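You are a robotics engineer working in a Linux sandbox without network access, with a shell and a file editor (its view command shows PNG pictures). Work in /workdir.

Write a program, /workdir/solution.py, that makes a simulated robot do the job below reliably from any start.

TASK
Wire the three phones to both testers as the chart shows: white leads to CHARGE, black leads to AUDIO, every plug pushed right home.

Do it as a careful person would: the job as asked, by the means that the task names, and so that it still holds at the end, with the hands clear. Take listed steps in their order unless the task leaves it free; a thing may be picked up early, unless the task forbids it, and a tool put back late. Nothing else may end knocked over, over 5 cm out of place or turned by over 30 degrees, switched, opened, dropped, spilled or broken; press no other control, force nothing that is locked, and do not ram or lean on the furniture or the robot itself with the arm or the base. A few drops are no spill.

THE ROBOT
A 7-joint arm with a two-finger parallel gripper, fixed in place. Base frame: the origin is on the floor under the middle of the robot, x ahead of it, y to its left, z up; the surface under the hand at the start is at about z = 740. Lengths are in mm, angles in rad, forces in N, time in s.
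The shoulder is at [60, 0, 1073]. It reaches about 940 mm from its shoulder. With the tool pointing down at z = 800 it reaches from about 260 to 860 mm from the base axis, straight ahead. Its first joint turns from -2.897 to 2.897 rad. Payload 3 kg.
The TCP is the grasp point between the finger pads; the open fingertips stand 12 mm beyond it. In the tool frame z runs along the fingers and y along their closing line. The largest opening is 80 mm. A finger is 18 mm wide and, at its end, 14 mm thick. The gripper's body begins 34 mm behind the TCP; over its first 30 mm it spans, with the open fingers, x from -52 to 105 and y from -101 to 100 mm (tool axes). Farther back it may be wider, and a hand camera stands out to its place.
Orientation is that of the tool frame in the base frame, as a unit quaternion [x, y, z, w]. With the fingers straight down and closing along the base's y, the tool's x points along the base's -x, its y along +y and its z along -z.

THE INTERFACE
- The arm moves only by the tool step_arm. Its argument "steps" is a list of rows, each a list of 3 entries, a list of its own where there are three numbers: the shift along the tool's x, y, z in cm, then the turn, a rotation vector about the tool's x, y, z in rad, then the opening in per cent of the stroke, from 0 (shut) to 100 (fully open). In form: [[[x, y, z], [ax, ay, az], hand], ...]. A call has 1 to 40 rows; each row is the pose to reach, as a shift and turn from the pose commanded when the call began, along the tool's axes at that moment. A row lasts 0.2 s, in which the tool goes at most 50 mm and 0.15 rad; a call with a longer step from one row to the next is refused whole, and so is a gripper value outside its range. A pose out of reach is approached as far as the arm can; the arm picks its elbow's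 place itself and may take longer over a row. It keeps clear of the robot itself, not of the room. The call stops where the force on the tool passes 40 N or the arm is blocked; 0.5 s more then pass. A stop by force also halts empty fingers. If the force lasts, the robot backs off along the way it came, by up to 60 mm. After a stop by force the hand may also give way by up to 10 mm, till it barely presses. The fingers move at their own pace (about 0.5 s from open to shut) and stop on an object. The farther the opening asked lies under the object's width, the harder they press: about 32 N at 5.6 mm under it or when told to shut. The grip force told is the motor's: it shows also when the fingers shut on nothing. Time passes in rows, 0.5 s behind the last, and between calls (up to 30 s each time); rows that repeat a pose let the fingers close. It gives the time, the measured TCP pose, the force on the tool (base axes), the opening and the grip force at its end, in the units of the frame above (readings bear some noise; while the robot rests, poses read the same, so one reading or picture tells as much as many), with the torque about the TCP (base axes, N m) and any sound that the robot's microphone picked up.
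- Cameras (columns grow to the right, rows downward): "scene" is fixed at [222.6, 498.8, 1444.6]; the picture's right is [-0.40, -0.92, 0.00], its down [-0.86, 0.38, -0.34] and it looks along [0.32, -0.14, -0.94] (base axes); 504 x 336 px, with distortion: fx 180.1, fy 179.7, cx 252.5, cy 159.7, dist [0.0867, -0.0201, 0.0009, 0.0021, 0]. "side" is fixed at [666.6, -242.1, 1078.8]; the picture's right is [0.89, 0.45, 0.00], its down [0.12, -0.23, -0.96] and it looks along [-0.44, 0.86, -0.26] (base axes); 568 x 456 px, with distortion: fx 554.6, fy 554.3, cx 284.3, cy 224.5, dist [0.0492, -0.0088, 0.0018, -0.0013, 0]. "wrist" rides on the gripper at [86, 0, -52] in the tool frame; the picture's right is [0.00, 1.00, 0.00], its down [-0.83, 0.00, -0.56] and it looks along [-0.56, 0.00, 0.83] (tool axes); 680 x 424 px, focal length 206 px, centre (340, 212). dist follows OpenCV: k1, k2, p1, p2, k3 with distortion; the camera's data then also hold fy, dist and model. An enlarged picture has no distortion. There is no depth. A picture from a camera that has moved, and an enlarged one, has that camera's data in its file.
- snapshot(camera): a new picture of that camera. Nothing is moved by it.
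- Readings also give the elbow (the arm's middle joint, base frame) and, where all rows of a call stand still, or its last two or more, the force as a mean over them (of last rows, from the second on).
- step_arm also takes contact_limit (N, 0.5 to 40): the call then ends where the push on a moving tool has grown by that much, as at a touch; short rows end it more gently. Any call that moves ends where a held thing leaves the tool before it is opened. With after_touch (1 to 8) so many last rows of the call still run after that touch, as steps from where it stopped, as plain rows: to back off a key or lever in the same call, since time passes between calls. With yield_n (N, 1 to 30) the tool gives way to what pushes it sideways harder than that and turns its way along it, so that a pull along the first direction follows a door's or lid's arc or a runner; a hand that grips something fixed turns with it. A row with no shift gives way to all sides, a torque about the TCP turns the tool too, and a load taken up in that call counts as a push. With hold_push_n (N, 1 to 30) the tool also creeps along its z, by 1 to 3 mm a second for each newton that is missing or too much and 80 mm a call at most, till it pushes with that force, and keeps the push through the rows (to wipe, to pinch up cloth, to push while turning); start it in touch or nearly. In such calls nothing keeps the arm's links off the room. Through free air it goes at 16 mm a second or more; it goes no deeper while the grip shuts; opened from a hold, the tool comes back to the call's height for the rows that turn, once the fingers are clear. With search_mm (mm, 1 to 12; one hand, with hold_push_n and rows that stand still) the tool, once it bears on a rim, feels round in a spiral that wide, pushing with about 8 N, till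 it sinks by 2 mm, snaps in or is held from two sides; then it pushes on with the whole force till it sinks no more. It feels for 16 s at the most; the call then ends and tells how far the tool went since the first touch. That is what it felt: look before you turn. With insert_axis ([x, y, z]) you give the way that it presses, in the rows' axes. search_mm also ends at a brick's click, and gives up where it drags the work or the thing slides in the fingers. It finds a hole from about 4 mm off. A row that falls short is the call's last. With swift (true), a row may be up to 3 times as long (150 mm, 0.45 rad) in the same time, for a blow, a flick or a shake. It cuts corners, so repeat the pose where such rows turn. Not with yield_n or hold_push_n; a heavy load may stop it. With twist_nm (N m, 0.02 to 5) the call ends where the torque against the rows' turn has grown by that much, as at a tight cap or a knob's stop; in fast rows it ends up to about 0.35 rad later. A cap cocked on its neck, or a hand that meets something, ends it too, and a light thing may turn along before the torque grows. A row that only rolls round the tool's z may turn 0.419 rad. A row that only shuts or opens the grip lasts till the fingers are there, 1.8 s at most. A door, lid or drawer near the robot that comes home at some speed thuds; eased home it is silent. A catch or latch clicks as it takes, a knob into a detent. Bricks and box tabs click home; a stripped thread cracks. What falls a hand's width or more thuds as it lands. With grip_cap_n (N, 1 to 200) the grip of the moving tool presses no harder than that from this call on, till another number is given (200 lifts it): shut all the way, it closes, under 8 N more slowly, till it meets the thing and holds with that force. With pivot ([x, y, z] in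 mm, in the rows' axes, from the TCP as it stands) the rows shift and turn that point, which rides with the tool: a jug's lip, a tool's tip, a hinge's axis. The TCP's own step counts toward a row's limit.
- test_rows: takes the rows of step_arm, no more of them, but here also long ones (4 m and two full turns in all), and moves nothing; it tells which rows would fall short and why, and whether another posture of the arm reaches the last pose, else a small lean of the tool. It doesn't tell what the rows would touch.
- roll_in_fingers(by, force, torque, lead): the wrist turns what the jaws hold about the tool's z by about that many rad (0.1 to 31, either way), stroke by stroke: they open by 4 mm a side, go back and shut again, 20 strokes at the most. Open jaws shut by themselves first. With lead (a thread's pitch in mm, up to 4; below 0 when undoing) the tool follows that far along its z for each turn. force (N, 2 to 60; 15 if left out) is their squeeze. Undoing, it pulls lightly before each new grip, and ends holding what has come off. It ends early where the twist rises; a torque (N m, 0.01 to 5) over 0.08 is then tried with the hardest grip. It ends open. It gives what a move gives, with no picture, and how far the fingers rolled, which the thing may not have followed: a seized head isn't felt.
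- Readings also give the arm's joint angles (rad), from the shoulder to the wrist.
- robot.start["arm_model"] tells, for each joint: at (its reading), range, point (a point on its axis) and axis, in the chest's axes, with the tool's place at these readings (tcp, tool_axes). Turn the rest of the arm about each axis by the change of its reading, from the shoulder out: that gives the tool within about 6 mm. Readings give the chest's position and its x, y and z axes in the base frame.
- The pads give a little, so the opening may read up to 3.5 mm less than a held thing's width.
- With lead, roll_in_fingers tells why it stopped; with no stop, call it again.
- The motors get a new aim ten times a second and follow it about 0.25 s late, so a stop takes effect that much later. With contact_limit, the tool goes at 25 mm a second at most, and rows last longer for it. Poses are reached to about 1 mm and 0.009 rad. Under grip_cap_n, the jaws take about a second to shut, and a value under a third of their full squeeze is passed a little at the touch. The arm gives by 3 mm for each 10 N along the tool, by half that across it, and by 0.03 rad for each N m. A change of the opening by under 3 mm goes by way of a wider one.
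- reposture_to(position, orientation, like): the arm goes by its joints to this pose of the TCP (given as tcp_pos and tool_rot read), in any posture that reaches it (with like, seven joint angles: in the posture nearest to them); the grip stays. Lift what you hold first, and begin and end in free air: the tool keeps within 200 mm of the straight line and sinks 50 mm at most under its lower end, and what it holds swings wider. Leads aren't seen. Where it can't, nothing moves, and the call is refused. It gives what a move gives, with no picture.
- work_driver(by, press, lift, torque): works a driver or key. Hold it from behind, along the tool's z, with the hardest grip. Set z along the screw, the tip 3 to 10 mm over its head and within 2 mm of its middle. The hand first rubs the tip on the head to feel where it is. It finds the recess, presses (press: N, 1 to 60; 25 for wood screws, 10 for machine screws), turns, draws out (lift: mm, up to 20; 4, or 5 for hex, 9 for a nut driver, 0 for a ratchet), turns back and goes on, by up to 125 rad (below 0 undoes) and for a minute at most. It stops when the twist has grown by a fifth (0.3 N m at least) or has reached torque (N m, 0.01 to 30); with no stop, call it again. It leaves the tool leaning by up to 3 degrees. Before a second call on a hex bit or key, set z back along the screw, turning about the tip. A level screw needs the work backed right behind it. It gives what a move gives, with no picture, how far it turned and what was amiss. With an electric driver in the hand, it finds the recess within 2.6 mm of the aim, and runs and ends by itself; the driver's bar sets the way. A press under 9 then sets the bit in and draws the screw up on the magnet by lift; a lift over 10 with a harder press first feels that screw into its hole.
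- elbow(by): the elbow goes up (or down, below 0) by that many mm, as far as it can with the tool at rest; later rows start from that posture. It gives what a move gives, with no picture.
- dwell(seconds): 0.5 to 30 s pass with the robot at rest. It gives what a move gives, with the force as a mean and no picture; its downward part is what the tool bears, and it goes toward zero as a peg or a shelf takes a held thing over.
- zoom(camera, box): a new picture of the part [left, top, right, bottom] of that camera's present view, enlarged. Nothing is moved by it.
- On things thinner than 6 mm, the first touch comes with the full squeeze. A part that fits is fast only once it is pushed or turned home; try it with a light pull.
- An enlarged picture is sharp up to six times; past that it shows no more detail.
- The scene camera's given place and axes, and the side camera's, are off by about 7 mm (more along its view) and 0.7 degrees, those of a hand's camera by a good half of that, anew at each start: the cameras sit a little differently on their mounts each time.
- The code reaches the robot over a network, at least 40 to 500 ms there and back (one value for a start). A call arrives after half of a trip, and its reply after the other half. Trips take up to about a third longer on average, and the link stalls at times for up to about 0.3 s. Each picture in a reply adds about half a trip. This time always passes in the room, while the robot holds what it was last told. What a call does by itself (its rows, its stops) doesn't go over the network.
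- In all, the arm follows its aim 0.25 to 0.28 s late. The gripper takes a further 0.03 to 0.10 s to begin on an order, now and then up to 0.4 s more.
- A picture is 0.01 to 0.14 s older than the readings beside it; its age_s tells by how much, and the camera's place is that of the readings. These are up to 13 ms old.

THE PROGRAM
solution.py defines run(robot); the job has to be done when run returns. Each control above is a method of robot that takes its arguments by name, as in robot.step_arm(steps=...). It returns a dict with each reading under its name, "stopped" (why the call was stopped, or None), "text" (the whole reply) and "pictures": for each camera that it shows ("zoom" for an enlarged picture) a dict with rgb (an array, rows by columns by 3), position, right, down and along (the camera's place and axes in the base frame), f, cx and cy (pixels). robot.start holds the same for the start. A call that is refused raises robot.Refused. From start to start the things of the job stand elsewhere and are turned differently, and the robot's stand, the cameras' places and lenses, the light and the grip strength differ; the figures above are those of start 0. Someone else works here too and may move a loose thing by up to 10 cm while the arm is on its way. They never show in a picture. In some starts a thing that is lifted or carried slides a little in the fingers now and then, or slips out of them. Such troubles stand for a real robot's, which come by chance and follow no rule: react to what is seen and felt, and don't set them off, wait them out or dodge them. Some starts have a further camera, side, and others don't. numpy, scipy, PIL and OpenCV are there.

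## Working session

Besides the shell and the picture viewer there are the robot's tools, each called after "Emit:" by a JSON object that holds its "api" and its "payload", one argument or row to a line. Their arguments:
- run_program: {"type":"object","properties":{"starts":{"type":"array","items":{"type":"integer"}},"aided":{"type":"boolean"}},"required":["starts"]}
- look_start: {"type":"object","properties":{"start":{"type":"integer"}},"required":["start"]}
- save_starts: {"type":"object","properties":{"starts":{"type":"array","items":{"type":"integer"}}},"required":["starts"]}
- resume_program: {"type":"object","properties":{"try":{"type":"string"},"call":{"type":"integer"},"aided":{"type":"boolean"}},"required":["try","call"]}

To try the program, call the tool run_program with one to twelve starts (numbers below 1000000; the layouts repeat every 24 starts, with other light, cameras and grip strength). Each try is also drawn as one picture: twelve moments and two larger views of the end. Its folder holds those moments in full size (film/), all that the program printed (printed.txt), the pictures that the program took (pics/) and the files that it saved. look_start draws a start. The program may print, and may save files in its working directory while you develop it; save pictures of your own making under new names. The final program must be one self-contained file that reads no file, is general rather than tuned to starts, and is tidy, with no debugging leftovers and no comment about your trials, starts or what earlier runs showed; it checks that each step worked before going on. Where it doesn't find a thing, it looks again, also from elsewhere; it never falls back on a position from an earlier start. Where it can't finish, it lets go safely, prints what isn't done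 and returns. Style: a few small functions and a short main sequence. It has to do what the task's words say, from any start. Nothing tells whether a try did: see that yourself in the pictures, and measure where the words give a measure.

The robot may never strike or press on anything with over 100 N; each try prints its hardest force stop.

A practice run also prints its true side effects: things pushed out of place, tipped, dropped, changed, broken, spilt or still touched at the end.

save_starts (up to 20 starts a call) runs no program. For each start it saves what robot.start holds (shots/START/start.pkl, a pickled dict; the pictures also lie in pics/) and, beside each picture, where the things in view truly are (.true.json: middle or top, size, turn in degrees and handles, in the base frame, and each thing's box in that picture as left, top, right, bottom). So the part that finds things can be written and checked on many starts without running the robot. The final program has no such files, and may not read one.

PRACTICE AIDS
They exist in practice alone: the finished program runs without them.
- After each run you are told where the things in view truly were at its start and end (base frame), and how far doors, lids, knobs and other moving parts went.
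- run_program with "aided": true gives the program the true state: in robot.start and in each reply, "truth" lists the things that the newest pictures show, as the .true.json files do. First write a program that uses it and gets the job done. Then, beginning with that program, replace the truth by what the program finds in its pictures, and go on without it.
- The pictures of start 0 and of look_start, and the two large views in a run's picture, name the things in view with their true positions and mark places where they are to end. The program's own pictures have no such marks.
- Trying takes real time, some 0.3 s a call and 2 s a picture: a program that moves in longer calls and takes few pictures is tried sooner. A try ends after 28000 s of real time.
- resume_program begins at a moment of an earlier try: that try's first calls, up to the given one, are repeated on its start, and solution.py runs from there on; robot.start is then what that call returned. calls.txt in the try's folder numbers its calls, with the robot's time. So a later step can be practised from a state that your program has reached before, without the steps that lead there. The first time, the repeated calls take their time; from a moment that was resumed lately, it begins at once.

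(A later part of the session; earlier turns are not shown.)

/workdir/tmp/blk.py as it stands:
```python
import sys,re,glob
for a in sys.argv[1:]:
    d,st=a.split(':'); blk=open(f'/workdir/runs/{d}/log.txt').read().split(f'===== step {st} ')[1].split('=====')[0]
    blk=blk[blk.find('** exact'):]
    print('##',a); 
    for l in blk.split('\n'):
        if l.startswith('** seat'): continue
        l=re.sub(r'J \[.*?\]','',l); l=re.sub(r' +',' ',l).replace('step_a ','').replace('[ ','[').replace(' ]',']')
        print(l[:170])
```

View /tmp/a.png

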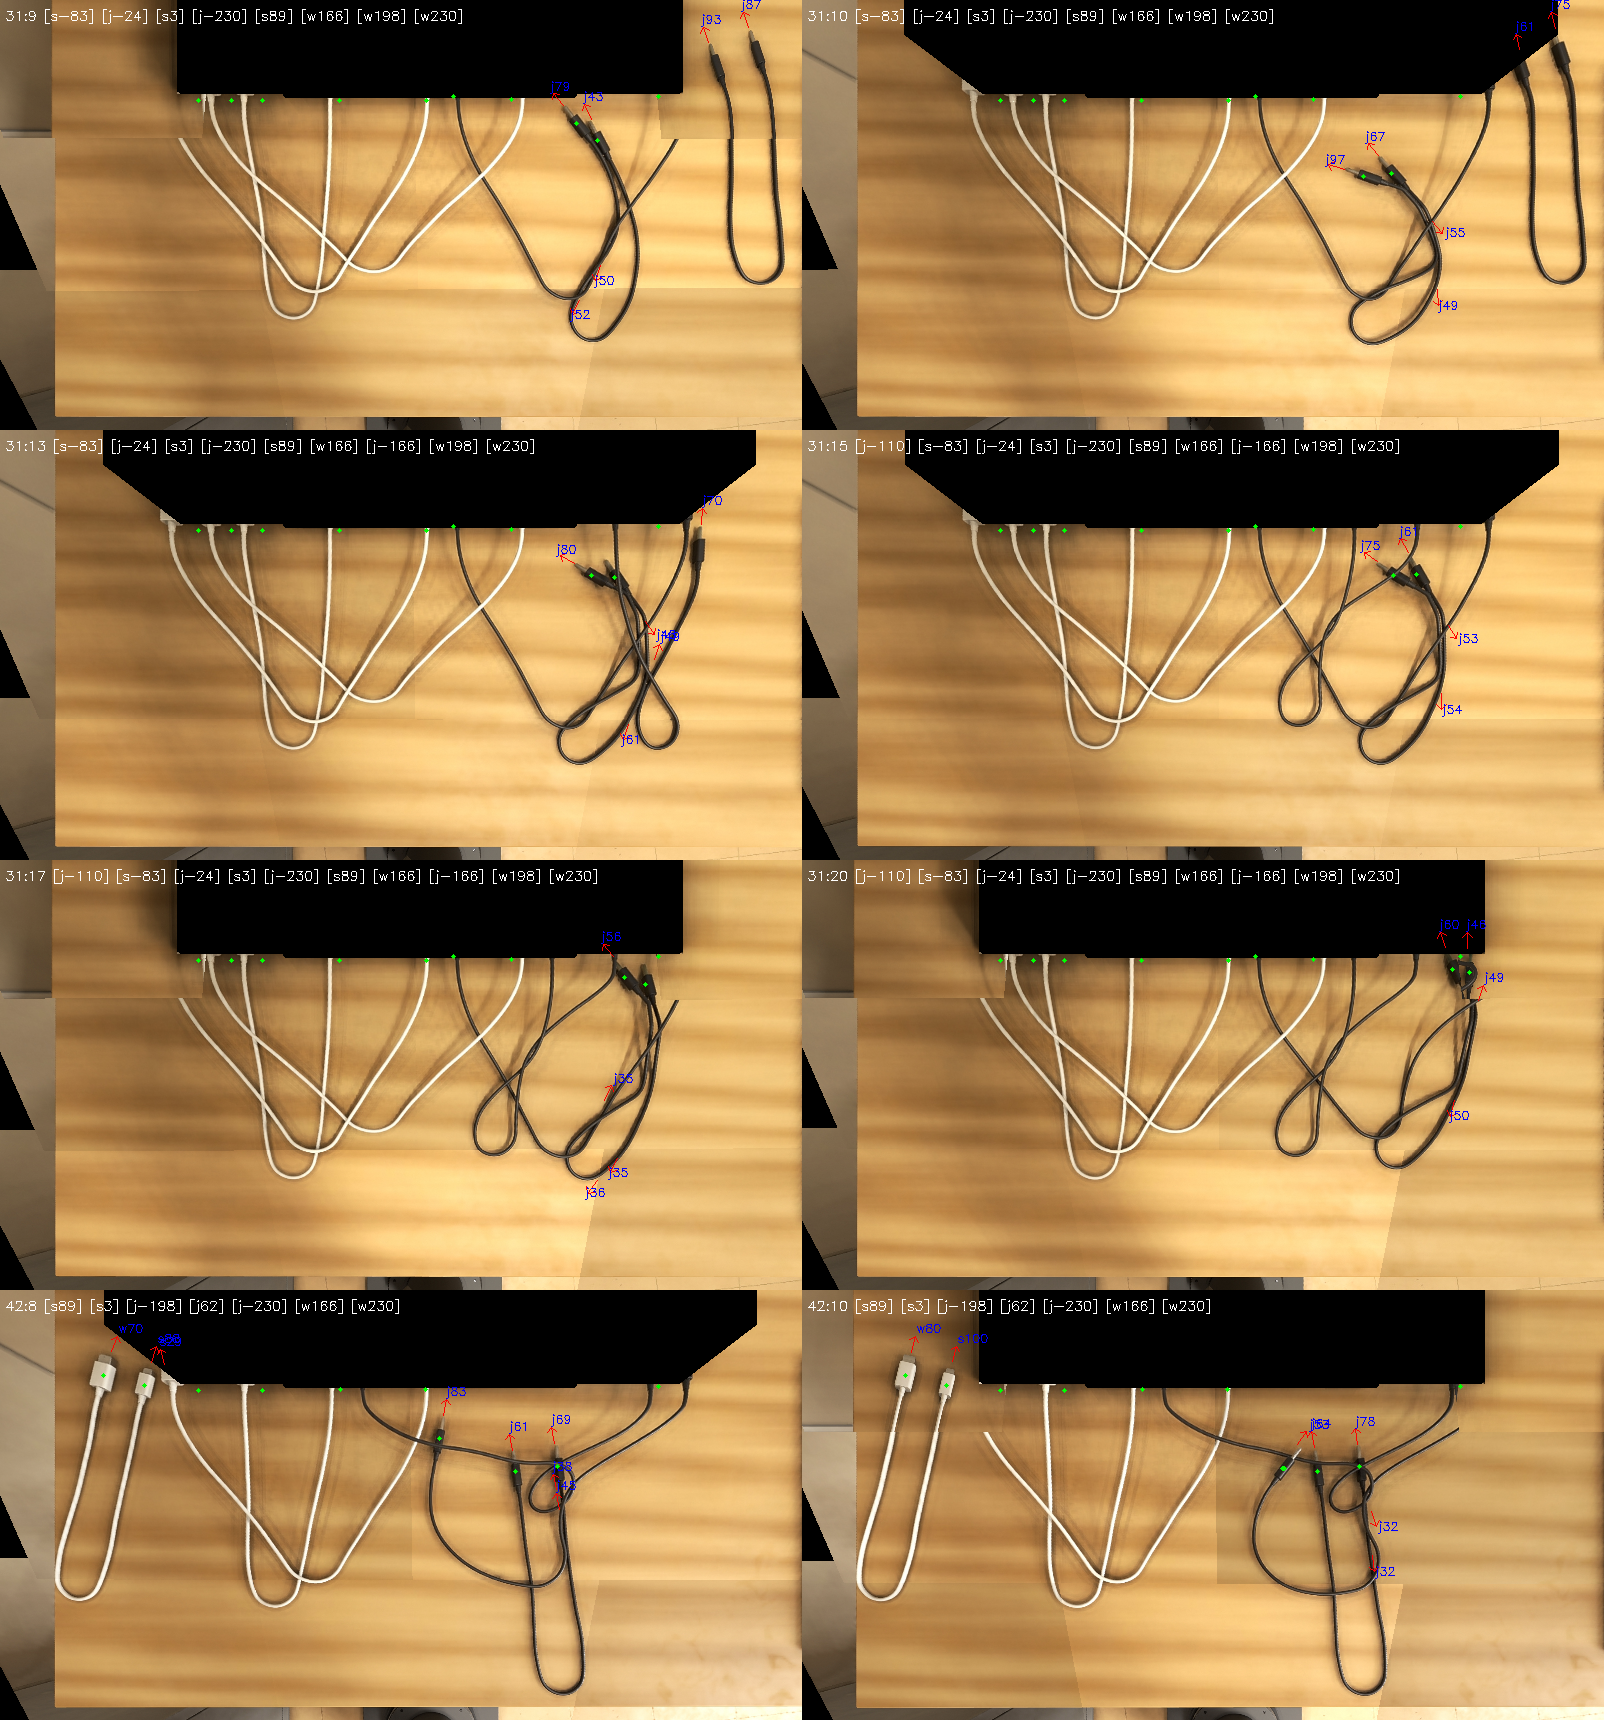

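```bash
cd /workdir/tmp && python blk.py 018_start26:13 | sed -n '14,34p' | cut -c1-230; python blk.py 018_start39:6 | head -24;  python blk.py 018_start40:11 | head -28; python blk.py 018_start35:13 | head -11
```

```text
406 t710 n5 pos [-38.1 230.4 44.1] h0 F [0.1 0.1 -0.5] gap 14.8 
407 t712 n3 pos [-30.4 230.2 44.5] h0 F [-0.1 0.1 -0.3] gap 14.8 
408 t713 n3 pos [-30.8 230.1 45.6] h-0 F [-0.1 -0.2 0.] gap 14.8 
** ready: [w230] front at [-15.3 -0. 0.] TRUE wide front [-22.2 230.6] z35.0 h0 tilt90
410 t716 n11 contact=5 pos [-15.6 230.2 45.3] h-0 F [-0.2 0.1 0.1] gap 14.8 touch 
411 t719 n7 contact=15.8 pos [-10.7 229.9 45.5] h-0 F [-11.3 -3.3 3.7] gap 14.8 
412 t720 n1 pos [-10.7 229.9 45.5] h-0 F [-9. -3. 2.] gap 14.8 
413 t720 n1 pos [-10.7 229.9 45.5] h-0 F [-6.9 -1.7 1.7] gap 14.8 
414 t728 n4 hold_pu=10 search_=5.0 insert_=[-1. 0. 0.2] pos [-10.4 229.3 45.9] h-0 F [-8.1 -1.4 0.3] gap 14.8 STOP stopped in row 4: it sank and bears again, or is held f
 TEXT mean force: [-8.11, -1.41, 0.27] | the tool went since the first touch: [0.4, -0.6, 0.5] | stopped in row 4: it sank and bears again, or is held from two sides; the
415 t730 n6 contact=11.9 pos [-10.4 229.2 45.9] h0 F [-0.7 -0.3 -0.4] gap 14.8 touch 
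416 t731 n1 pos [-10.4 229.2 45.9] h-0 F [-0.3 0.1 -0.1] gap 14.8 
417 t732 n1 pos [-10.4 229.2 45.9] h-0 F [3.8 1.3 -0.9] gap 14.8 
418 t749 n4 hold_pu=10 search_=6.0 insert_=[-1. 0. 0.2] pos [-10.3 228.8 46.] h0 F [-8. -0.1 0.1] gap 14.8 
 TEXT mean force: [-8.0, -0.07, 0.11] | the tool went since the first touch: [0.0, -0.5, 0.0]
419 t751 n6 contact=16.0 pos [-10.3 228.8 46.] h0 F [-2.7 -0.9 0.1] gap 14.8 touch 
420 t752 n1 pos [-10.3 228.8 46.] h0 F [-2.3 0.3 -1.3] gap 14.8 
** pushed True False [4.8 -0.7 -0.1]
421 t753 n3 pos [-10.6 229.3 47.2] h0 F [-2.8 1.3 -0.4] gap 18.7 
422 t754 n2 pos [-10.4 228.3 61.7] h0 F [-3.1 0.1 -3.1] gap 19.0 
423 t756 n1 pos [-10.4 228.3 62.] h0 F [-0.7 0.1 -0.3] gap 34.8 
## 018_start39:6
** exact 0.9s w(-35,242,43|100) [-34.7 241.7] z 3.5 p 0 TRUE wide front [-34.7 242.1] z4.0 h43 tilt90
** hold 0.5s SQUARE [-48. 232. 15.] h9 lean 0.3 skew -0.60 w31.7 entry [-8. -8.] clutter 0
186 t308 n5 pos [-53.8 223. 65.5] h8 F [1.1 -0.3 0.1] gap 0.1 
187 t310 n8 contact=8 pos [-45.9 230. 25.4] h8 F [0.4 -0.5 -0.2] gap 0.1 
188 t312 n3 pos [-46.1 229.9 25.4] h8 F [0.1 -0.2 0.2] gap 39.1 
189 t313 n3 pos [-47.1 231.8 25.1] h9 F [-0.3 -0.1 0.2] gap 39.1 
190 t315 n6 contact=3 pos [-47.8 232.9 15.4] h9 F [0.4 0.6 -0.6] gap 39.1 
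191 t316 n1 pos [-47.7 232.9 15.5] h9 F [0. -0.2 -0.] gap 39.1 
192 t318 n5 pos [-48.6 232.3 14.6] h9 F [-0.1 -0.3 0.2] gap 15.5 
** gripped gap 15.5 above -0.6 TRUE wide front [-33.1 234.5] z4.0 h8 tilt91
194 t320 n2 pos [-48.2 233.1 25.1] h9 F [0.2 0.1 0.] gap 15.5 
195 t324 n8 contact=8 pos [-58.5 197.1 64.3] h0 F [0. 0.3 -0.5] gap 15.2 
196 t326 n5 pos [-41.1 198.2 45.6] h0 F [0.1 0. 0.] gap 15.2 
197 t327 n3 pos [-34.6 198.7 45.8] h0 F [0.3 -0. -0.6] gap 15.2 
198 t328 n3 pos [-31.9 197.7 46.1] h-0 F [-0.1 -0.1 -0.2] gap 15.2 
199 t330 n3 pos [-32.3 198.4 44.9] h-0 F [-0.2 0. -0.2] gap 15.2 
200 t331 n3 pos [-32.3 198.4 44.8] h0 F [0.2 -0.2 -0.2] gap 15.2 
** ready: [w198] front at [-14.7 0.5 -0.7] TRUE wide front [-16.8 198.2] z35.0 h-0 tilt91
202 t334 n11 contact=5 pos [-21. 198.4 44.9] h0 F [1.7 -0.4 0.9] gap 15.2 touch 
203 t336 n9 contact=16 pos [-15. 198.2 45.] h0 F [-11.5 -0.8 1.6] gap 15.2 
 TEXT heard: snap
204 t337 n1 pos [-15. 198.2 45.] h0 F [-9.9 -2.7 2.6] gap 15.2 
** pushed True True [2.6 0.2 -0.6]
## 018_start40:11
** exact 0.7s s(-166,147,3|86) [-166.1 147.2] z 2.8 p 0 TRUE slim front [-166.5 147.8] z3.0 h4 tilt90
** hold 0.4s SQUARE [-180. 147. 14.] h20 lean 0.0 skew 0.30 w18.1 entry [-12. 12.] clutter 0
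336 t550 n5 pos [-191.5 158.4 63.7] h20 F [0.2 -0.2 -0.4] gap 0.0 
337 t554 n10 contact=8 pos [-179.4 146.1 22.2] h20 F [-0.1 0.4 0.4] gap 0.0 
338 t555 n3 pos [-179.4 146.1 22.2] h20 F [0.3 -0.1 -0.1] gap 25.0 
339 t556 n3 pos [-179.5 146.4 23.4] h20 F [-0.2 0.1 0.1] gap 25.0 
340 t558 n6 contact=3 pos [-179.5 146.6 13.6] h20 F [-0.3 0.3 -0.4] gap 25.0 
341 t559 n1 pos [-179.6 146.5 13.6] h20 F [0.2 0.3 -0.2] gap 25.0 
342 t561 n5 pos [-179.6 146.5 13.6] h20 F [-0.1 -0. -0.] gap 10.7 
** gripped gap 10.7 above 0.1 TRUE slim front [-167. 150.6] z3.0 h19 tilt91
344 t562 n2 pos [-179.8 146.3 23.7] h20 F [0.5 0.1 0.] gap 10.7 
345 t572 n14 contact=8 pos [-51.2 88.1 63.4] h-0 F [-0.7 -0.5 0.2] gap 10.7 
346 t574 n5 pos [-34.1 88.6 45.9] h-0 F [0.2 0.2 -0.3] gap 10.7 
347 t576 n3 pos [-27.1 88.7 45.7] h-0 F [-0.6 0.2 -0.1] gap 10.7 
** ready: [s89] front at [-13.6 -0.3 0.] TRUE slim front [-13.5 88.9] z36.0 h-0 tilt91
349 t578 n10 contact=5 pos [-20.6 88.7 44.9] h-0 F [-0.7 -0.5 0.5] gap 10.7 touch 
350 t578 n1 pos [-21.5 88.2 45.2] h-0 F [0.2 -0.1 -0.5] gap 10.7 
351 t584 n4 hold_pu=10 search_=4.0 insert_=[-1. -0. 0.] pos [-13.4 89. 45.] h-0 F [-6.8 -0.1 1.1] gap 10.7 STOP stopped in row 4: it sank and bears again, or is held from
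 TEXT mean force: [-6.79, -0.11, 1.07] | the tool went since the first touch: [5.0, 0.2, 0.1] | heard: snap | stopped in row 4: it sank and bears again, or is held from t
352 t586 n6 contact=9.2 pos [-13. 89.1 45.1] h-0 F [-1.1 0.1 1.1] gap 10.7 touch 
353 t586 n1 pos [-13. 89.1 45.1] h-0 F [-0.4 -0.3 0.] gap 10.7 
** pushed True True [0.4 0.1 -0.7]
354 t588 n3 pos [-13.1 89.1 45.2] h-0 F [0. 0.1 -0.2] gap 14.6 
355 t589 n2 pos [-13. 89.1 60.6] h-0 F [-1.2 -0.1 -0.6] gap 14.6 
356 t590 n1 pos [-12.9 89.1 60.7] h-0 F [-0.3 0.2 -0.] gap 34.8 
357 t592 n4 contact=6 pos [-13.3 89.2 99.3] h-0 F [-1.7 -1.2 0.1] gap 34.8 

## 018_start35:13
** exact 0.8s s(-14,284,25|100) [-13.8 283.8] z 2.8 p 0 TRUE slim front [-14.6 283.8] z3.0 h25 tilt90
** hold 0.6s SQUARE [-28. 278. 15.] h-1 lean 0.2 skew -0.45 w22.0 entry [0. 0.] clutter 0
403 t787 n4 pos [-30.8 277.4 63.1] h-0 F [0.3 1. -0.5] gap 0.0 
404 t790 n8 contact=8 pos [-29.6 278. 22.6] h-0 F [0.2 -0. 0.3] gap 0.0 
405 t792 n3 pos [-29.6 278. 22.7] h-0 F [-0. -0. -0.1] gap 29.0 
406 t793 n3 pos [-28.4 278.6 24.7] h-0 F [0. 0.2 -0.2] gap 29.0 
407 t795 n6 contact=3 pos [-28. 278.3 15.9] h-0 F [0.1 0.1 -0.5] gap 29.0 
408 t796 n1 pos [-27.9 278.4 16.] h-0 F [-0.3 -0.1 0.2] gap 29.0 
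409 t799 n5 pos [-27.2 278.6 19.7] h-0 F [-0.5 -0.8 5.3] gap 0.2 
!! pinch: the fingers shut to 0.2 mm
```

```bash
cd /workdir && cat build.sh && wc -l src/* && cat src/00_head.py src/10_hand.py src/20_rig.py
```

```text
#!/bin/bash
# usage: build.sh [dev part ...]
cd /workdir
extra=""; for p in "$@"; do extra="$extra src/$p.py"; done
cat src/[0-9]*.py $extra > solution.py && python -c "import solution"
  103 src/00_head.py
  166 src/10_hand.py
  187 src/20_rig.py
  234 src/30_leads.py
  160 src/40_plan.py
  254 src/50_work.py
   75 src/60_main.py
   41 src/dev_common.py
   15 src/dev_gather.py
   58 src/dev_log.py
 1293 total
"""Wire three phones to the CHARGE and AUDIO testers as the chart shows.

All work is done in the rig's frame: the origin lies on the bench under the middle of the row of
sockets, x runs into the sockets, y to the left and z up. Lengths are in mm, angles in rad.
"""
import functools
import itertools
from collections import namedtuple
from dataclasses import dataclass, replace

import cv2
import numpy as np
from scipy import ndimage
from scipy.optimize import least_squares
from scipy.spatial.transform import Rotation

X, Y, Z = np.eye(3)
BENCH_HEIGHT, BENCH_FRONT = 740.0, -305.0
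MAX_STEPS = 60

# The rig's build.
SOCKET_HEIGHT = 35.0
TESTER_Y, TESTER_PITCH, PHONE_PITCH = 198.0, 32.0, 86.0
CHARGE = [("wide", TESTER_Y + k * TESTER_PITCH) for k in (1, 0, -1)]
AUDIO = [("jack", -TESTER_Y + k * TESTER_PITCH) for k in (1, 0, -1)]
PHONE_USB = [("slim", k * PHONE_PITCH + 3) for k in (1, 0, -1)]
PHONE_JACK = [("jack", k * PHONE_PITCH - 24) for k in (1, 0, -1)]
SOCKETS = CHARGE + PHONE_USB + PHONE_JACK + AUDIO
SOCKET_RIM = {"wide": (15.0, 7.0), "slim": (11.0, 5.0), "jack": (6.0, 6.0)}
CHART_FOOT, CHART_LEAN, CHART_COLUMN = 154.0, 0.38, 130.5
RIG_BOXES = np.array([[(0, 145, 0), (116, 251, 70)], [(0, -251, 0), (116, -145, 70)],
                      [(-4, -145, 0), (160, 145, 30)], [(0, -145, 0), (160, 145, 44)],
                      [(33, -145, 0), (46, 145, 54)], [(150, -185, 0), (260, 185, 270)]], float)

# The leads' build: a plug's body (length, width, height), its metal tip's length and its colour.
Build = namedtuple("Build", "length width height tip colour")
BUILDS = {"wide": Build(24, 16, 8, 9, "white"), "slim": Build(21, 12, 6, 7, "white"),
          "jack": Build(22, 8, 8, 14, "black")}
BOOT, CABLE_LENGTH, CABLE_WIDTH, TRACE_STEP = 8.0, 430.0, 3.3, 5.0

# The hand's outline in the tool frame, and the room it keeps out of besides the rig.
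HAND_BOXES = [((-22, -102, -64), (22, 102, -34)), ((-53, -17, -70), (-20, 17, -38)),
              ((66, -18, -70), (106, 18, -32)), ((-9, -30, -34), (9, 30, 12))]
OFF_LIMITS = np.array([[(50, 430, 0), (400, 900, 400)], [(50, -900, 0), (400, -430, 400)]], float)
FINGERTIP, FINGER_THICKNESS = 12.5, 14.0
GRIP_BACK, GRIP_PLAY, HOVER, CARRY_HEIGHT = 14.0, 3.5, 10.0, 72.0

# The hand camera in the tool frame, near enough to aim a zoom.
CAMERA_PLACE = np.array([86.0, 0, -52])
CAMERA_AXES = np.array([[0, 1, 0], [-0.827, 0, -0.563], [-0.563, 0, 0.827]]).T
PICTURE, FOCAL = np.array([680, 424]), 206.0


class Trouble(Exception):
    """A step did not work."""


def unit(v):
    return v / max(np.linalg.norm(v), 1e-9)


def ramp(v, low, high):
    return np.clip((v - low) / (high - low), 0, 1)


def wrap(angle):
    return (angle + np.pi) % (2 * np.pi) - np.pi


def turn(axis, angle):
    return Rotation.from_rotvec(np.multiply(axis, angle)).as_matrix()


def tool_axes(heading=0.0, lean=0.0):
    """Fingers down, the camera behind them facing `heading`; `lean` tips the fingers forward."""
    return turn(Z, heading) @ turn(Y, np.pi - lean)


def span(half, step):
    """Even steps from about -half through 0 to half."""
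    return step * np.arange(-round(half / step), round(half / step) + 1)


def grid(xs, ys, zs):
    return np.stack(np.meshgrid(xs, ys, zs), -1).reshape(-1, 3).astype(float)


def towards(heading):
    return np.stack([np.cos(heading), np.sin(heading)], -1)


def lifted(point, z):
    return np.array([point[0], point[1], z], float)


def bearing_of(v):
    return np.arctan2(v[1], v[0])


def mouth(socket):
    return np.array([0, socket[1], SOCKET_HEIGHT])


# ---------------------------------------------------------------- arm and camera

class View:
    """A picture of the hand camera, placed in the hand's working frame."""

    def __init__(self, picture, hand):
        self.picture, self.rgb = picture, picture["rgb"]
        self.f, self.centre = picture["f"], np.array([picture["cx"], picture["cy"]])
        self.place(hand.mount, hand.origin, hand.axes)

    def place(self, mount, origin, axes):
        told = np.array([self.picture[k] for k in ("right", "down", "along")]).T
        self.eye = (self.picture["position"] + told @ mount[:3] - origin) @ axes
        self.axes = axes.T @ told @ Rotation.from_rotvec(mount[3:]).as_matrix()
        return self

    def project(self, points):
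        seen = (np.asarray(points) - self.eye) @ self.axes
        return self.centre + self.f * seen[..., :2] / np.maximum(seen[..., 2:], 1e-3)

    def shows(self, points, margin=0):
        pixels = self.project(points)
        return ((pixels >= margin) & (pixels <= PICTURE - 1 - margin)).all(-1)

    def sample(self, points, image=None, border=cv2.BORDER_REPLICATE):
        """The picture's (or image's) values at a 2-D array of points."""
        pixels = np.clip(self.project(points), -9, 9999).astype(np.float32)
        image = self.rgb if image is None else image
        return cv2.remap(image, pixels, None, cv2.INTER_LINEAR, borderMode=border)


def sheet(origin, across, down, us, vs):
    """Points on a plane, as rows by columns by 3."""
    return origin + np.asarray(us)[None, :, None] * across + np.asarray(vs)[:, None, None] * down


class Hand:
    """Moves the tool to poses in a working frame and takes pictures there."""

    def __init__(self, robot):
        self.robot, self.reading = robot, robot.start
        self.origin, self.axes, self.mount = np.zeros(3), np.eye(3), np.zeros(6)
        self.shoulder = np.add(robot.start["chest position"], robot.start["arm_model"]["point"][0])
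        self.opening, self.heard = self.gap, set()
        self.aim = self.pos, self.rot
        self.outline = np.vstack([grid(*(np.linspace(a, b, 2 + int((b - a) / 20)) for a, b in zip(*box)))
                                  for box in HAND_BOXES])

    def set_frame(self, origin, yaw):
        pos, rot = self.origin + self.axes @ self.aim[0], self.axes @ self.aim[1]
        shoulder = self.origin + self.axes @ self.shoulder
        self.origin, self.axes = np.array(origin, float), turn(Z, yaw)
        self.aim = (pos - self.origin) @ self.axes, self.axes.T @ rot
        self.shoulder = (shoulder - self.origin) @ self.axes

    @property
    def pos(self):
        return (self.reading["tcp_pos"] - self.origin) @ self.axes

    @property
    def rot(self):
        return self.axes.T @ Rotation.from_quat(self.reading["tool_rot"]).as_matrix()

    @property
    def force(self):
        return np.array(self.reading.get("mean force", self.reading["force"])) @ self.axes

    @property
    def gap(self):
        return self.reading["finger_gap"]

    def reaches(self, pos, rot):
        """Whether the pose leaves the elbow a useful bend."""
        to_wrist = pos - 207 * rot[:, 2] - self.shoulder
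        along = to_wrist @ rot[:, 2]
        return np.hypot(np.linalg.norm(to_wrist - along * rot[:, 2]) - 88, along) < 692

    def can(self, pos, rot, seated=()):
        """Whether the pose is in reach, and clear of the rig and of the plugs in the seated sockets."""
        plugs = [[(-30, y - 6, 0), (0, y + 6, SOCKET_HEIGHT + 5)] for _, y in seated]
        points, boxes = (pos + self.outline @ rot.T)[:, None], np.array([*RIG_BOXES, *OFF_LIMITS, *plugs])
        wrist_turn = bearing_of(-rot[:, 0]) - bearing_of(pos - self.shoulder)
        return (self.reaches(pos, rot) and abs(wrist_turn) < 2.65
                and not ((points > boxes[:, 0] - 5) & (points < boxes[:, 1] + [5, 5, 2])).all(-1).any())

    def go(self, *poses, opening=None, step=40.0, rest=0, **options):
        """Go through poses (a position, or a position and axes). False if the arm was stopped."""
        self.opening = self.opening if opening is None else opening
        path = [self.aim]
        for pose in poses or [self.aim]:
            pos, rot = pose if isinstance(pose, tuple) else (pose, path[-1][1])
            start, start_rot = path[-1]
            shift, spin = pos - start, Rotation.from_matrix(start_rot.T @ rot).as_rotvec()
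            n = int(np.ceil(max(np.linalg.norm(shift) / step, np.linalg.norm(spin) / 0.13, 1)))
            path += [(start + shift * k / n, start_rot @ turn(spin, k / n)) for k in range(1, n + 1)]
        path = path[1:] + path[-1:] * rest
        return all(self.run_rows(path[i:i + 20], options) for i in range(0, len(path), 20))

    def run_rows(self, path, options):
        start, start_rot = self.aim
        rows = [[((pos - start) @ start_rot / 10).tolist(),
                 Rotation.from_matrix(start_rot.T @ rot).as_rotvec().tolist(),
                 float(np.clip(self.opening / 0.8, 0, 100))] for pos, rot in path]
        self.reading = self.robot.step_arm(steps=rows, **options)
        self.heard.update(sound for sound in ("snap", "pop") if sound in self.reading["text"])
        self.aim = path[-1]
        if self.reading["stopped"] or np.linalg.norm(self.aim[0] - self.pos) > 10:
            way = unit(path[-1][0] - start)
            on_line = start + way * ((self.pos - start) @ way)
            straight = np.linalg.norm(on_line - self.pos) < 3 and np.allclose(start_rot, path[-1][1], atol=0.01)
            self.aim = (on_line, start_rot) if straight else (self.pos, self.rot)
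            return False
        return True

    def move(self, *poses, **options):
        """Like go, through free air, where a stop is a fault."""
        if not self.go(*poses, **options):
            raise Trouble(f"the arm fell short ({self.reading['stopped']})")

    def settle(self, within=0.7):
        """Take out most of what is left of the arm's error."""
        pos, rot = self.aim
        for share in (0.85, 0.6, 0.5):
            if np.linalg.norm(pos - self.pos) < within and np.allclose(rot, self.rot, atol=0.012):
                break
            self.aim = pos + share * (self.pos - pos), self.rot
            self.move((pos, rot), rest=2)

    def rise(self, height):
        if self.aim[0][2] < height:
            self.go(lifted(self.aim[0], height))

    def travel(self, pos, rot, opening):
        """Go to a pose high in the air, by the joints if the straight way fails or twists the arm."""
        self.rise(100)
        arrived = self.go((pos, rot), opening=opening, rest=2)
        if opening == 0 and self.gap > 1.2:
            self.go(opening=60, rest=5)
        joints = self.reading["joint angles"]
        if arrived and max(abs(joints[2]), abs(joints[4])) < 1.3:
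            return
        self.rise(200)
        place, axes = self.origin + self.axes @ pos, self.axes @ rot
        bearing = bearing_of(place)
        like = [bearing, 0.2, 0, 2.2, 0, 0.8, wrap(bearing - np.arctan2(-axes[0, 1], axes[1, 1]))]
        try:
            self.reading = self.robot.reposture_to(position=place.tolist(), like=[float(a) for a in like],
                                                   orientation=Rotation.from_matrix(axes).as_quat().tolist())
        except self.robot.Refused:
            pass
        self.aim = self.pos, self.rot
        self.move((pos, rot), rest=2)

    def look(self, target=None, zoom=1.0, box=None):
        """A picture, enlarged round a point or to a box."""
        if target is not None:
            seen = ((target - self.pos) @ self.rot - CAMERA_PLACE) @ CAMERA_AXES
            half = PICTURE / 2 / zoom
            middle = np.clip(PICTURE / 2 + FOCAL * seen[:2] / seen[2], half, PICTURE - half)
            box = [*(middle - half), *(middle + half)]
        if box is None:
            return View(self.robot.snapshot(camera="wrist")["pictures"]["wrist"], self)
        reply = self.robot.zoom(camera="wrist", box=[int(round(v)) for v in box])
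        return View(reply["pictures"]["zoom"], self)


# ---------------------------------------------------------------- the rig and its chart

def colours(rgb):
    r, g, b = cv2.split(cv2.GaussianBlur(rgb, (0, 0), 0.8).astype(np.float32) + 6)
    return {"green": ramp(g / np.maximum(r, b), 1.05, 1.25),
            "navy": ramp(b / r, 0.7, 0.85) * ramp(g / b, 1.25, 1.1) * ramp(g, 140, 100),
            "phone": ramp(r / g, 2.0, 2.6) * ramp(b / g, 0.6, 0.8) + ramp(b / r, 1.3, 1.7)
                     + ramp(g / b, 2.4, 3.2) * ramp(g / r, 0.68, 0.76),
            "wood": ramp(r / b, 1.5, 1.9) * ramp(r / g, 2.0, 1.8) * ramp(r / g, 1.1, 1.2)}


def match_rig(view, xs, ys, yaws, z):
    """(score, origin, yaw) of the rig's pose whose coloured parts fit the view best."""
    maps = colours(view.rgb)
    tester = np.vstack([grid([4, 33, 70, 112], [-48, 48], [70]), grid([75, 112], [0], [70]),
                        grid([0], [-48, 48], [6, 45]), grid([0], [0], [26])])
    phone = np.vstack([grid([0], [-25, -12, 14], [38]), grid([86, 104], [-18, 18], [43])])
    marks = [("green", tester - TESTER_Y * Y, 0.35), ("navy", tester + TESTER_Y * Y, 0.2),
             ("phone", np.vstack([phone + k * PHONE_PITCH * Y for k in (-1, 0, 1)]), 0.35),
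             ("wood", grid([-15], np.arange(-240, 241, 60), [0]), 0.1)]
    origins, found = grid(xs, ys, [z]), []
    for yaw in yaws:
        score = np.prod([(0.02 + view.sample(origins[:, None] + points @ turn(Z, yaw).T, maps[name],
                                             cv2.BORDER_CONSTANT).mean(1)) ** weight
                         for name, points, weight in marks], axis=0)
        found.append((score.max(), origins[score.argmax()], yaw))
    return max(found, key=lambda f: f[0])


def locate_rig(view, z):
    wide = np.arange(-480, 481, 12)
    facing = bearing_of(view.axes[:, 2])
    x, y, _ = view.eye + turn(Z, facing) @ (330 * X)
    _, (x, y, _), yaw = match_rig(view, x + wide, y + wide, facing + np.radians(np.arange(-70, 71, 5)), z)
    near = np.arange(-21, 22, 3)
    return match_rig(view, x + near, y + near, yaw + np.radians(np.arange(-5, 5.1, 0.5)), z)


def swing_to(hand, bearing, radius, height):
    """Go on an arc round the robot, facing outward."""
    now = bearing_of(hand.pos - hand.shoulder)
    arc = [np.array([hand.shoulder[0] + radius * np.cos(a), hand.shoulder[1] + radius * np.sin(a), height])
           for a in np.linspace(now, bearing, 2 + int(abs(bearing - now) / 0.3))]
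    hand.go(*arc[:-1], (arc[-1], tool_axes(bearing)), opening=80, rest=2)


def find_rig(hand):
    """Set the hand's frame on the rig, roughly: look from before it until the estimate settles."""
    first = bearing_of(hand.pos - hand.shoulder)
    for bearing in (0.6 * first, 0.0, 0.8, -0.8, 1.5, -1.5):
        swing_to(hand, bearing, 420, BENCH_HEIGHT + 320)
        score, origin, yaw = locate_rig(hand.look(), BENCH_HEIGHT)
        for _ in range(4):
            if score < 0.25:
                break
            hand.set_frame(origin, yaw)
            hand.go((np.array([-130.0, 0, 260]), tool_axes(0, 0.15)), rest=2)
            score, shift, more = locate_rig(hand.look(), 0)
            origin, yaw = hand.origin + hand.axes @ shift, yaw + more
            if score > 0.5 and np.linalg.norm(shift) < 25 and abs(more) < 0.08:
                hand.set_frame(origin, yaw)
                return
        hand.set_frame(np.zeros(3), 0)
    raise Trouble("the rig was not found")


def peak(scores, row, col):
    """The place of a maximum, to a fraction of a cell."""
    def offset(a, b, c):
        return 0.5 * (a - c) / min(a - 2 * b + c, -1e-9)
    if not (0 < row < scores.shape[0] - 1 and 0 < col < scores.shape[1] - 1):
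        return np.array([row, col], float)
    return np.array([row + offset(*scores[row - 1:row + 2, col]), col + offset(*scores[row, col - 1:col + 2])])


def spot_sockets(view, reach, cell=0.2):
    """[(socket, pixel)] of the pale socket rims, sought up to `reach` from where they should be."""
    pale, scores = view.rgb.min(2).astype(np.float32), {}
    for socket in SOCKETS:
        if view.shows(mouth(socket), 25):
            w, h = np.divide(SOCKET_RIM[socket[0]], 2)
            u, v = np.meshgrid(span(w + 1.2, cell), span(h + 1.2, cell))
            out = np.hypot(u, v) - w if socket[0] == "jack" else np.maximum(abs(u) - w, abs(v) - h)
            rim = np.exp(-((out + 0.3) / 0.45) ** 2).astype(np.float32)
            face = view.sample(sheet(mouth(socket), Y, Z, span(u.max() + reach, cell), span(v.max() + reach, cell)), pale)
            scores[socket] = cv2.matchTemplate(face, rim, cv2.TM_CCOEFF_NORMED)
    if not scores:
        return []
    together = sum(ndimage.maximum_filter(s, 7).clip(0) ** 2 for s in scores.values())
    row, col = np.unravel_index(ndimage.gaussian_filter(together, 2).argmax(), together.shape)
    rows, cols = np.indices(together.shape)
    found = []
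    for socket, score in scores.items():
        best = np.unravel_index(np.where(np.hypot(rows - row, cols - col) < 9, score, -1).argmax(), score.shape)
        if score[best] > 0.55:
            dz, dy = (peak(score, *best) - score.shape[0] // 2) * cell
            found.append((socket, view.project(mouth(socket) + dy * Y + dz * Z)))
    return found


def fit_rig(hand, views, reach):
    """Fit the rig's pose and the camera's mount to the sockets in the views; the errors in mm."""
    spots = [spot_sockets(view, reach) for view in views]
    origin, yaw = hand.origin, bearing_of(hand.axes[:, 0])

    def errors(p):
        out = []
        for view, found in zip(views, spots):
            view.place(p[3:], origin + lifted(p, 0), turn(Z, yaw + p[2]))
            out += [(view.project(mouth(s)) - pixel) * np.linalg.norm(mouth(s) - view.eye) / view.f
                    for s, pixel in found]
        return np.concatenate(out + [p[3:6] * 0.01, p[6:] * 8])

    fit = least_squares(errors, np.r_[np.zeros(3), hand.mount], loss="cauchy", f_scale=reach / 10,
                        x_scale=[1, 1, 0.005, 1, 1, 1, 0.005, 0.005, 0.005])
    hand.mount = fit.x[3:]
    hand.set_frame(origin + lifted(fit.x, 0), yaw + fit.x[2])
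    return np.linalg.norm(errors(fit.x)[:-6].reshape(-1, 2), axis=1)


def calibrate(hand):
    """Find the rig exactly, and the camera's true mount with it; gives the views taken."""
    views = []
    for extra in (0, 15, 30):
        for y, heading, lean, back, up in ((198, 0, 0.3, 70, 50), (190, 0.6, 0.1, 75, 55), (50, -0.5, -0.1, 65, 70),
                                           (-50, 0.55, -0.15, 65, 70), (-190, -0.55, 0, 75, 55), (-198, 0, 0.25, 70, 50)):
            target = np.array([0, y, SOCKET_HEIGHT])
            pos = target + turn(Z, heading) @ [-back - extra, 0, up + extra]
            hand.go((pos, tool_axes(heading, lean)), opening=80, rest=3)
            views.append(hand.look(target, 3))
        for reach in (14, 7, 4, 2):
            errors = fit_rig(hand, views, reach)
        if (errors < 0.4).sum() >= max(15, 0.75 * len(errors)):
            return views
    raise Trouble("the sockets could not be measured")


def glyph(view, points):
    """The pale character in the middle of a patch, cut out and brought to one size."""
    patch = view.sample(points, view.rgb.min(2))
    _, ink = cv2.threshold(patch, 0, 1, cv2.THRESH_BINARY | cv2.THRESH_OTSU)
    count, labels, stats, middles = cv2.connectedComponentsWithStats(ink)
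    off_middle = np.linalg.norm(middles - np.divide(ink.shape[::-1], 2), axis=1) / ink.shape[0]
    k = max(range(1, count), key=lambda i: stats[i, 4] * (off_middle[i] < 0.25), default=0)
    left, top, w, h, _ = stats[k]
    cut = cv2.resize((labels == k)[top:top + h, left:left + w].astype(np.float32), (24, 32))
    cut = cv2.GaussianBlur(cut, (0, 0), 1.2).ravel()
    return unit(cut - cut.mean())


def best_order(scores):
    """For each row of a square table its column, and how clearly that beats the next best order."""
    ranked = sorted((sum(scores[i][j] for i, j in enumerate(order)), order)
                    for order in itertools.permutations(range(len(scores))))
    return ranked[-1][1], ranked[-1][0] - ranked[-2][0]


def read_chart(hand, views):
    """The six links, each a pair (tester socket, phone socket)."""
    def label(socket):
        at = mouth(socket) + 14.5 * Z
        view = max((v for v in views if v.shows(at, 45)), key=lambda v: unit(at - v.eye)[0])
        return glyph(view, sheet(at, -Y, -Z, np.arange(-10, 10, 0.2), np.arange(-8, 8, 0.2)))

    up = turn(Y, CHART_LEAN) @ Z
    board = sheet(CHART_FOOT * X, -Y, up, np.arange(-70, 71), np.arange(260, 50, -1))
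    for back, height in ((160, 230), (190, 210), (130, 260)):
        hand.travel(np.array([-back, 0.0, height]), tool_axes(0, 0.25), 80)
        view = hand.look(np.array([130, 0, 95]), 2.4)
        r, g, b = cv2.split(view.rgb.astype(np.float32))
        tints = [(r - g).clip(0), (b - r).clip(0), (g - b).clip(0)]
        cells = [cv2.blur(view.sample(board, tint), (96, 36)) for tint in tints]
        rows = [board[np.unravel_index(cell.argmax(), cell.shape)] for cell in cells]
        phones, sure = best_order([[view.sample(sheet([0, y, 38], Y, Z, [-32, -18, -12, 12, 22], [-2, 0, 2]), tint).mean() / 50
                                    for _, y in PHONE_USB] for tint in tints])
        links = []
        for side, tester, phone in ((1, CHARGE, PHONE_USB), (-1, AUDIO, PHONE_JACK)):
            printed = [glyph(view, sheet(row + side * CHART_COLUMN * Y, -Y, -up, np.arange(-20, 20, 0.4),
                                         np.arange(-17, 17, 0.4))) for row in rows]
            order, margin = best_order(np.array(printed) @ np.array([label(s) for s in tester]).T)
            links += [(tester[i], phone[j]) for i, j in zip(order, phones)]
            sure = min(sure, margin)
        if sure > 0.2 and np.diff(sorted(row[2] for row in rows)).min() > 25:
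            return links
    raise Trouble("the chart could not be read")
```

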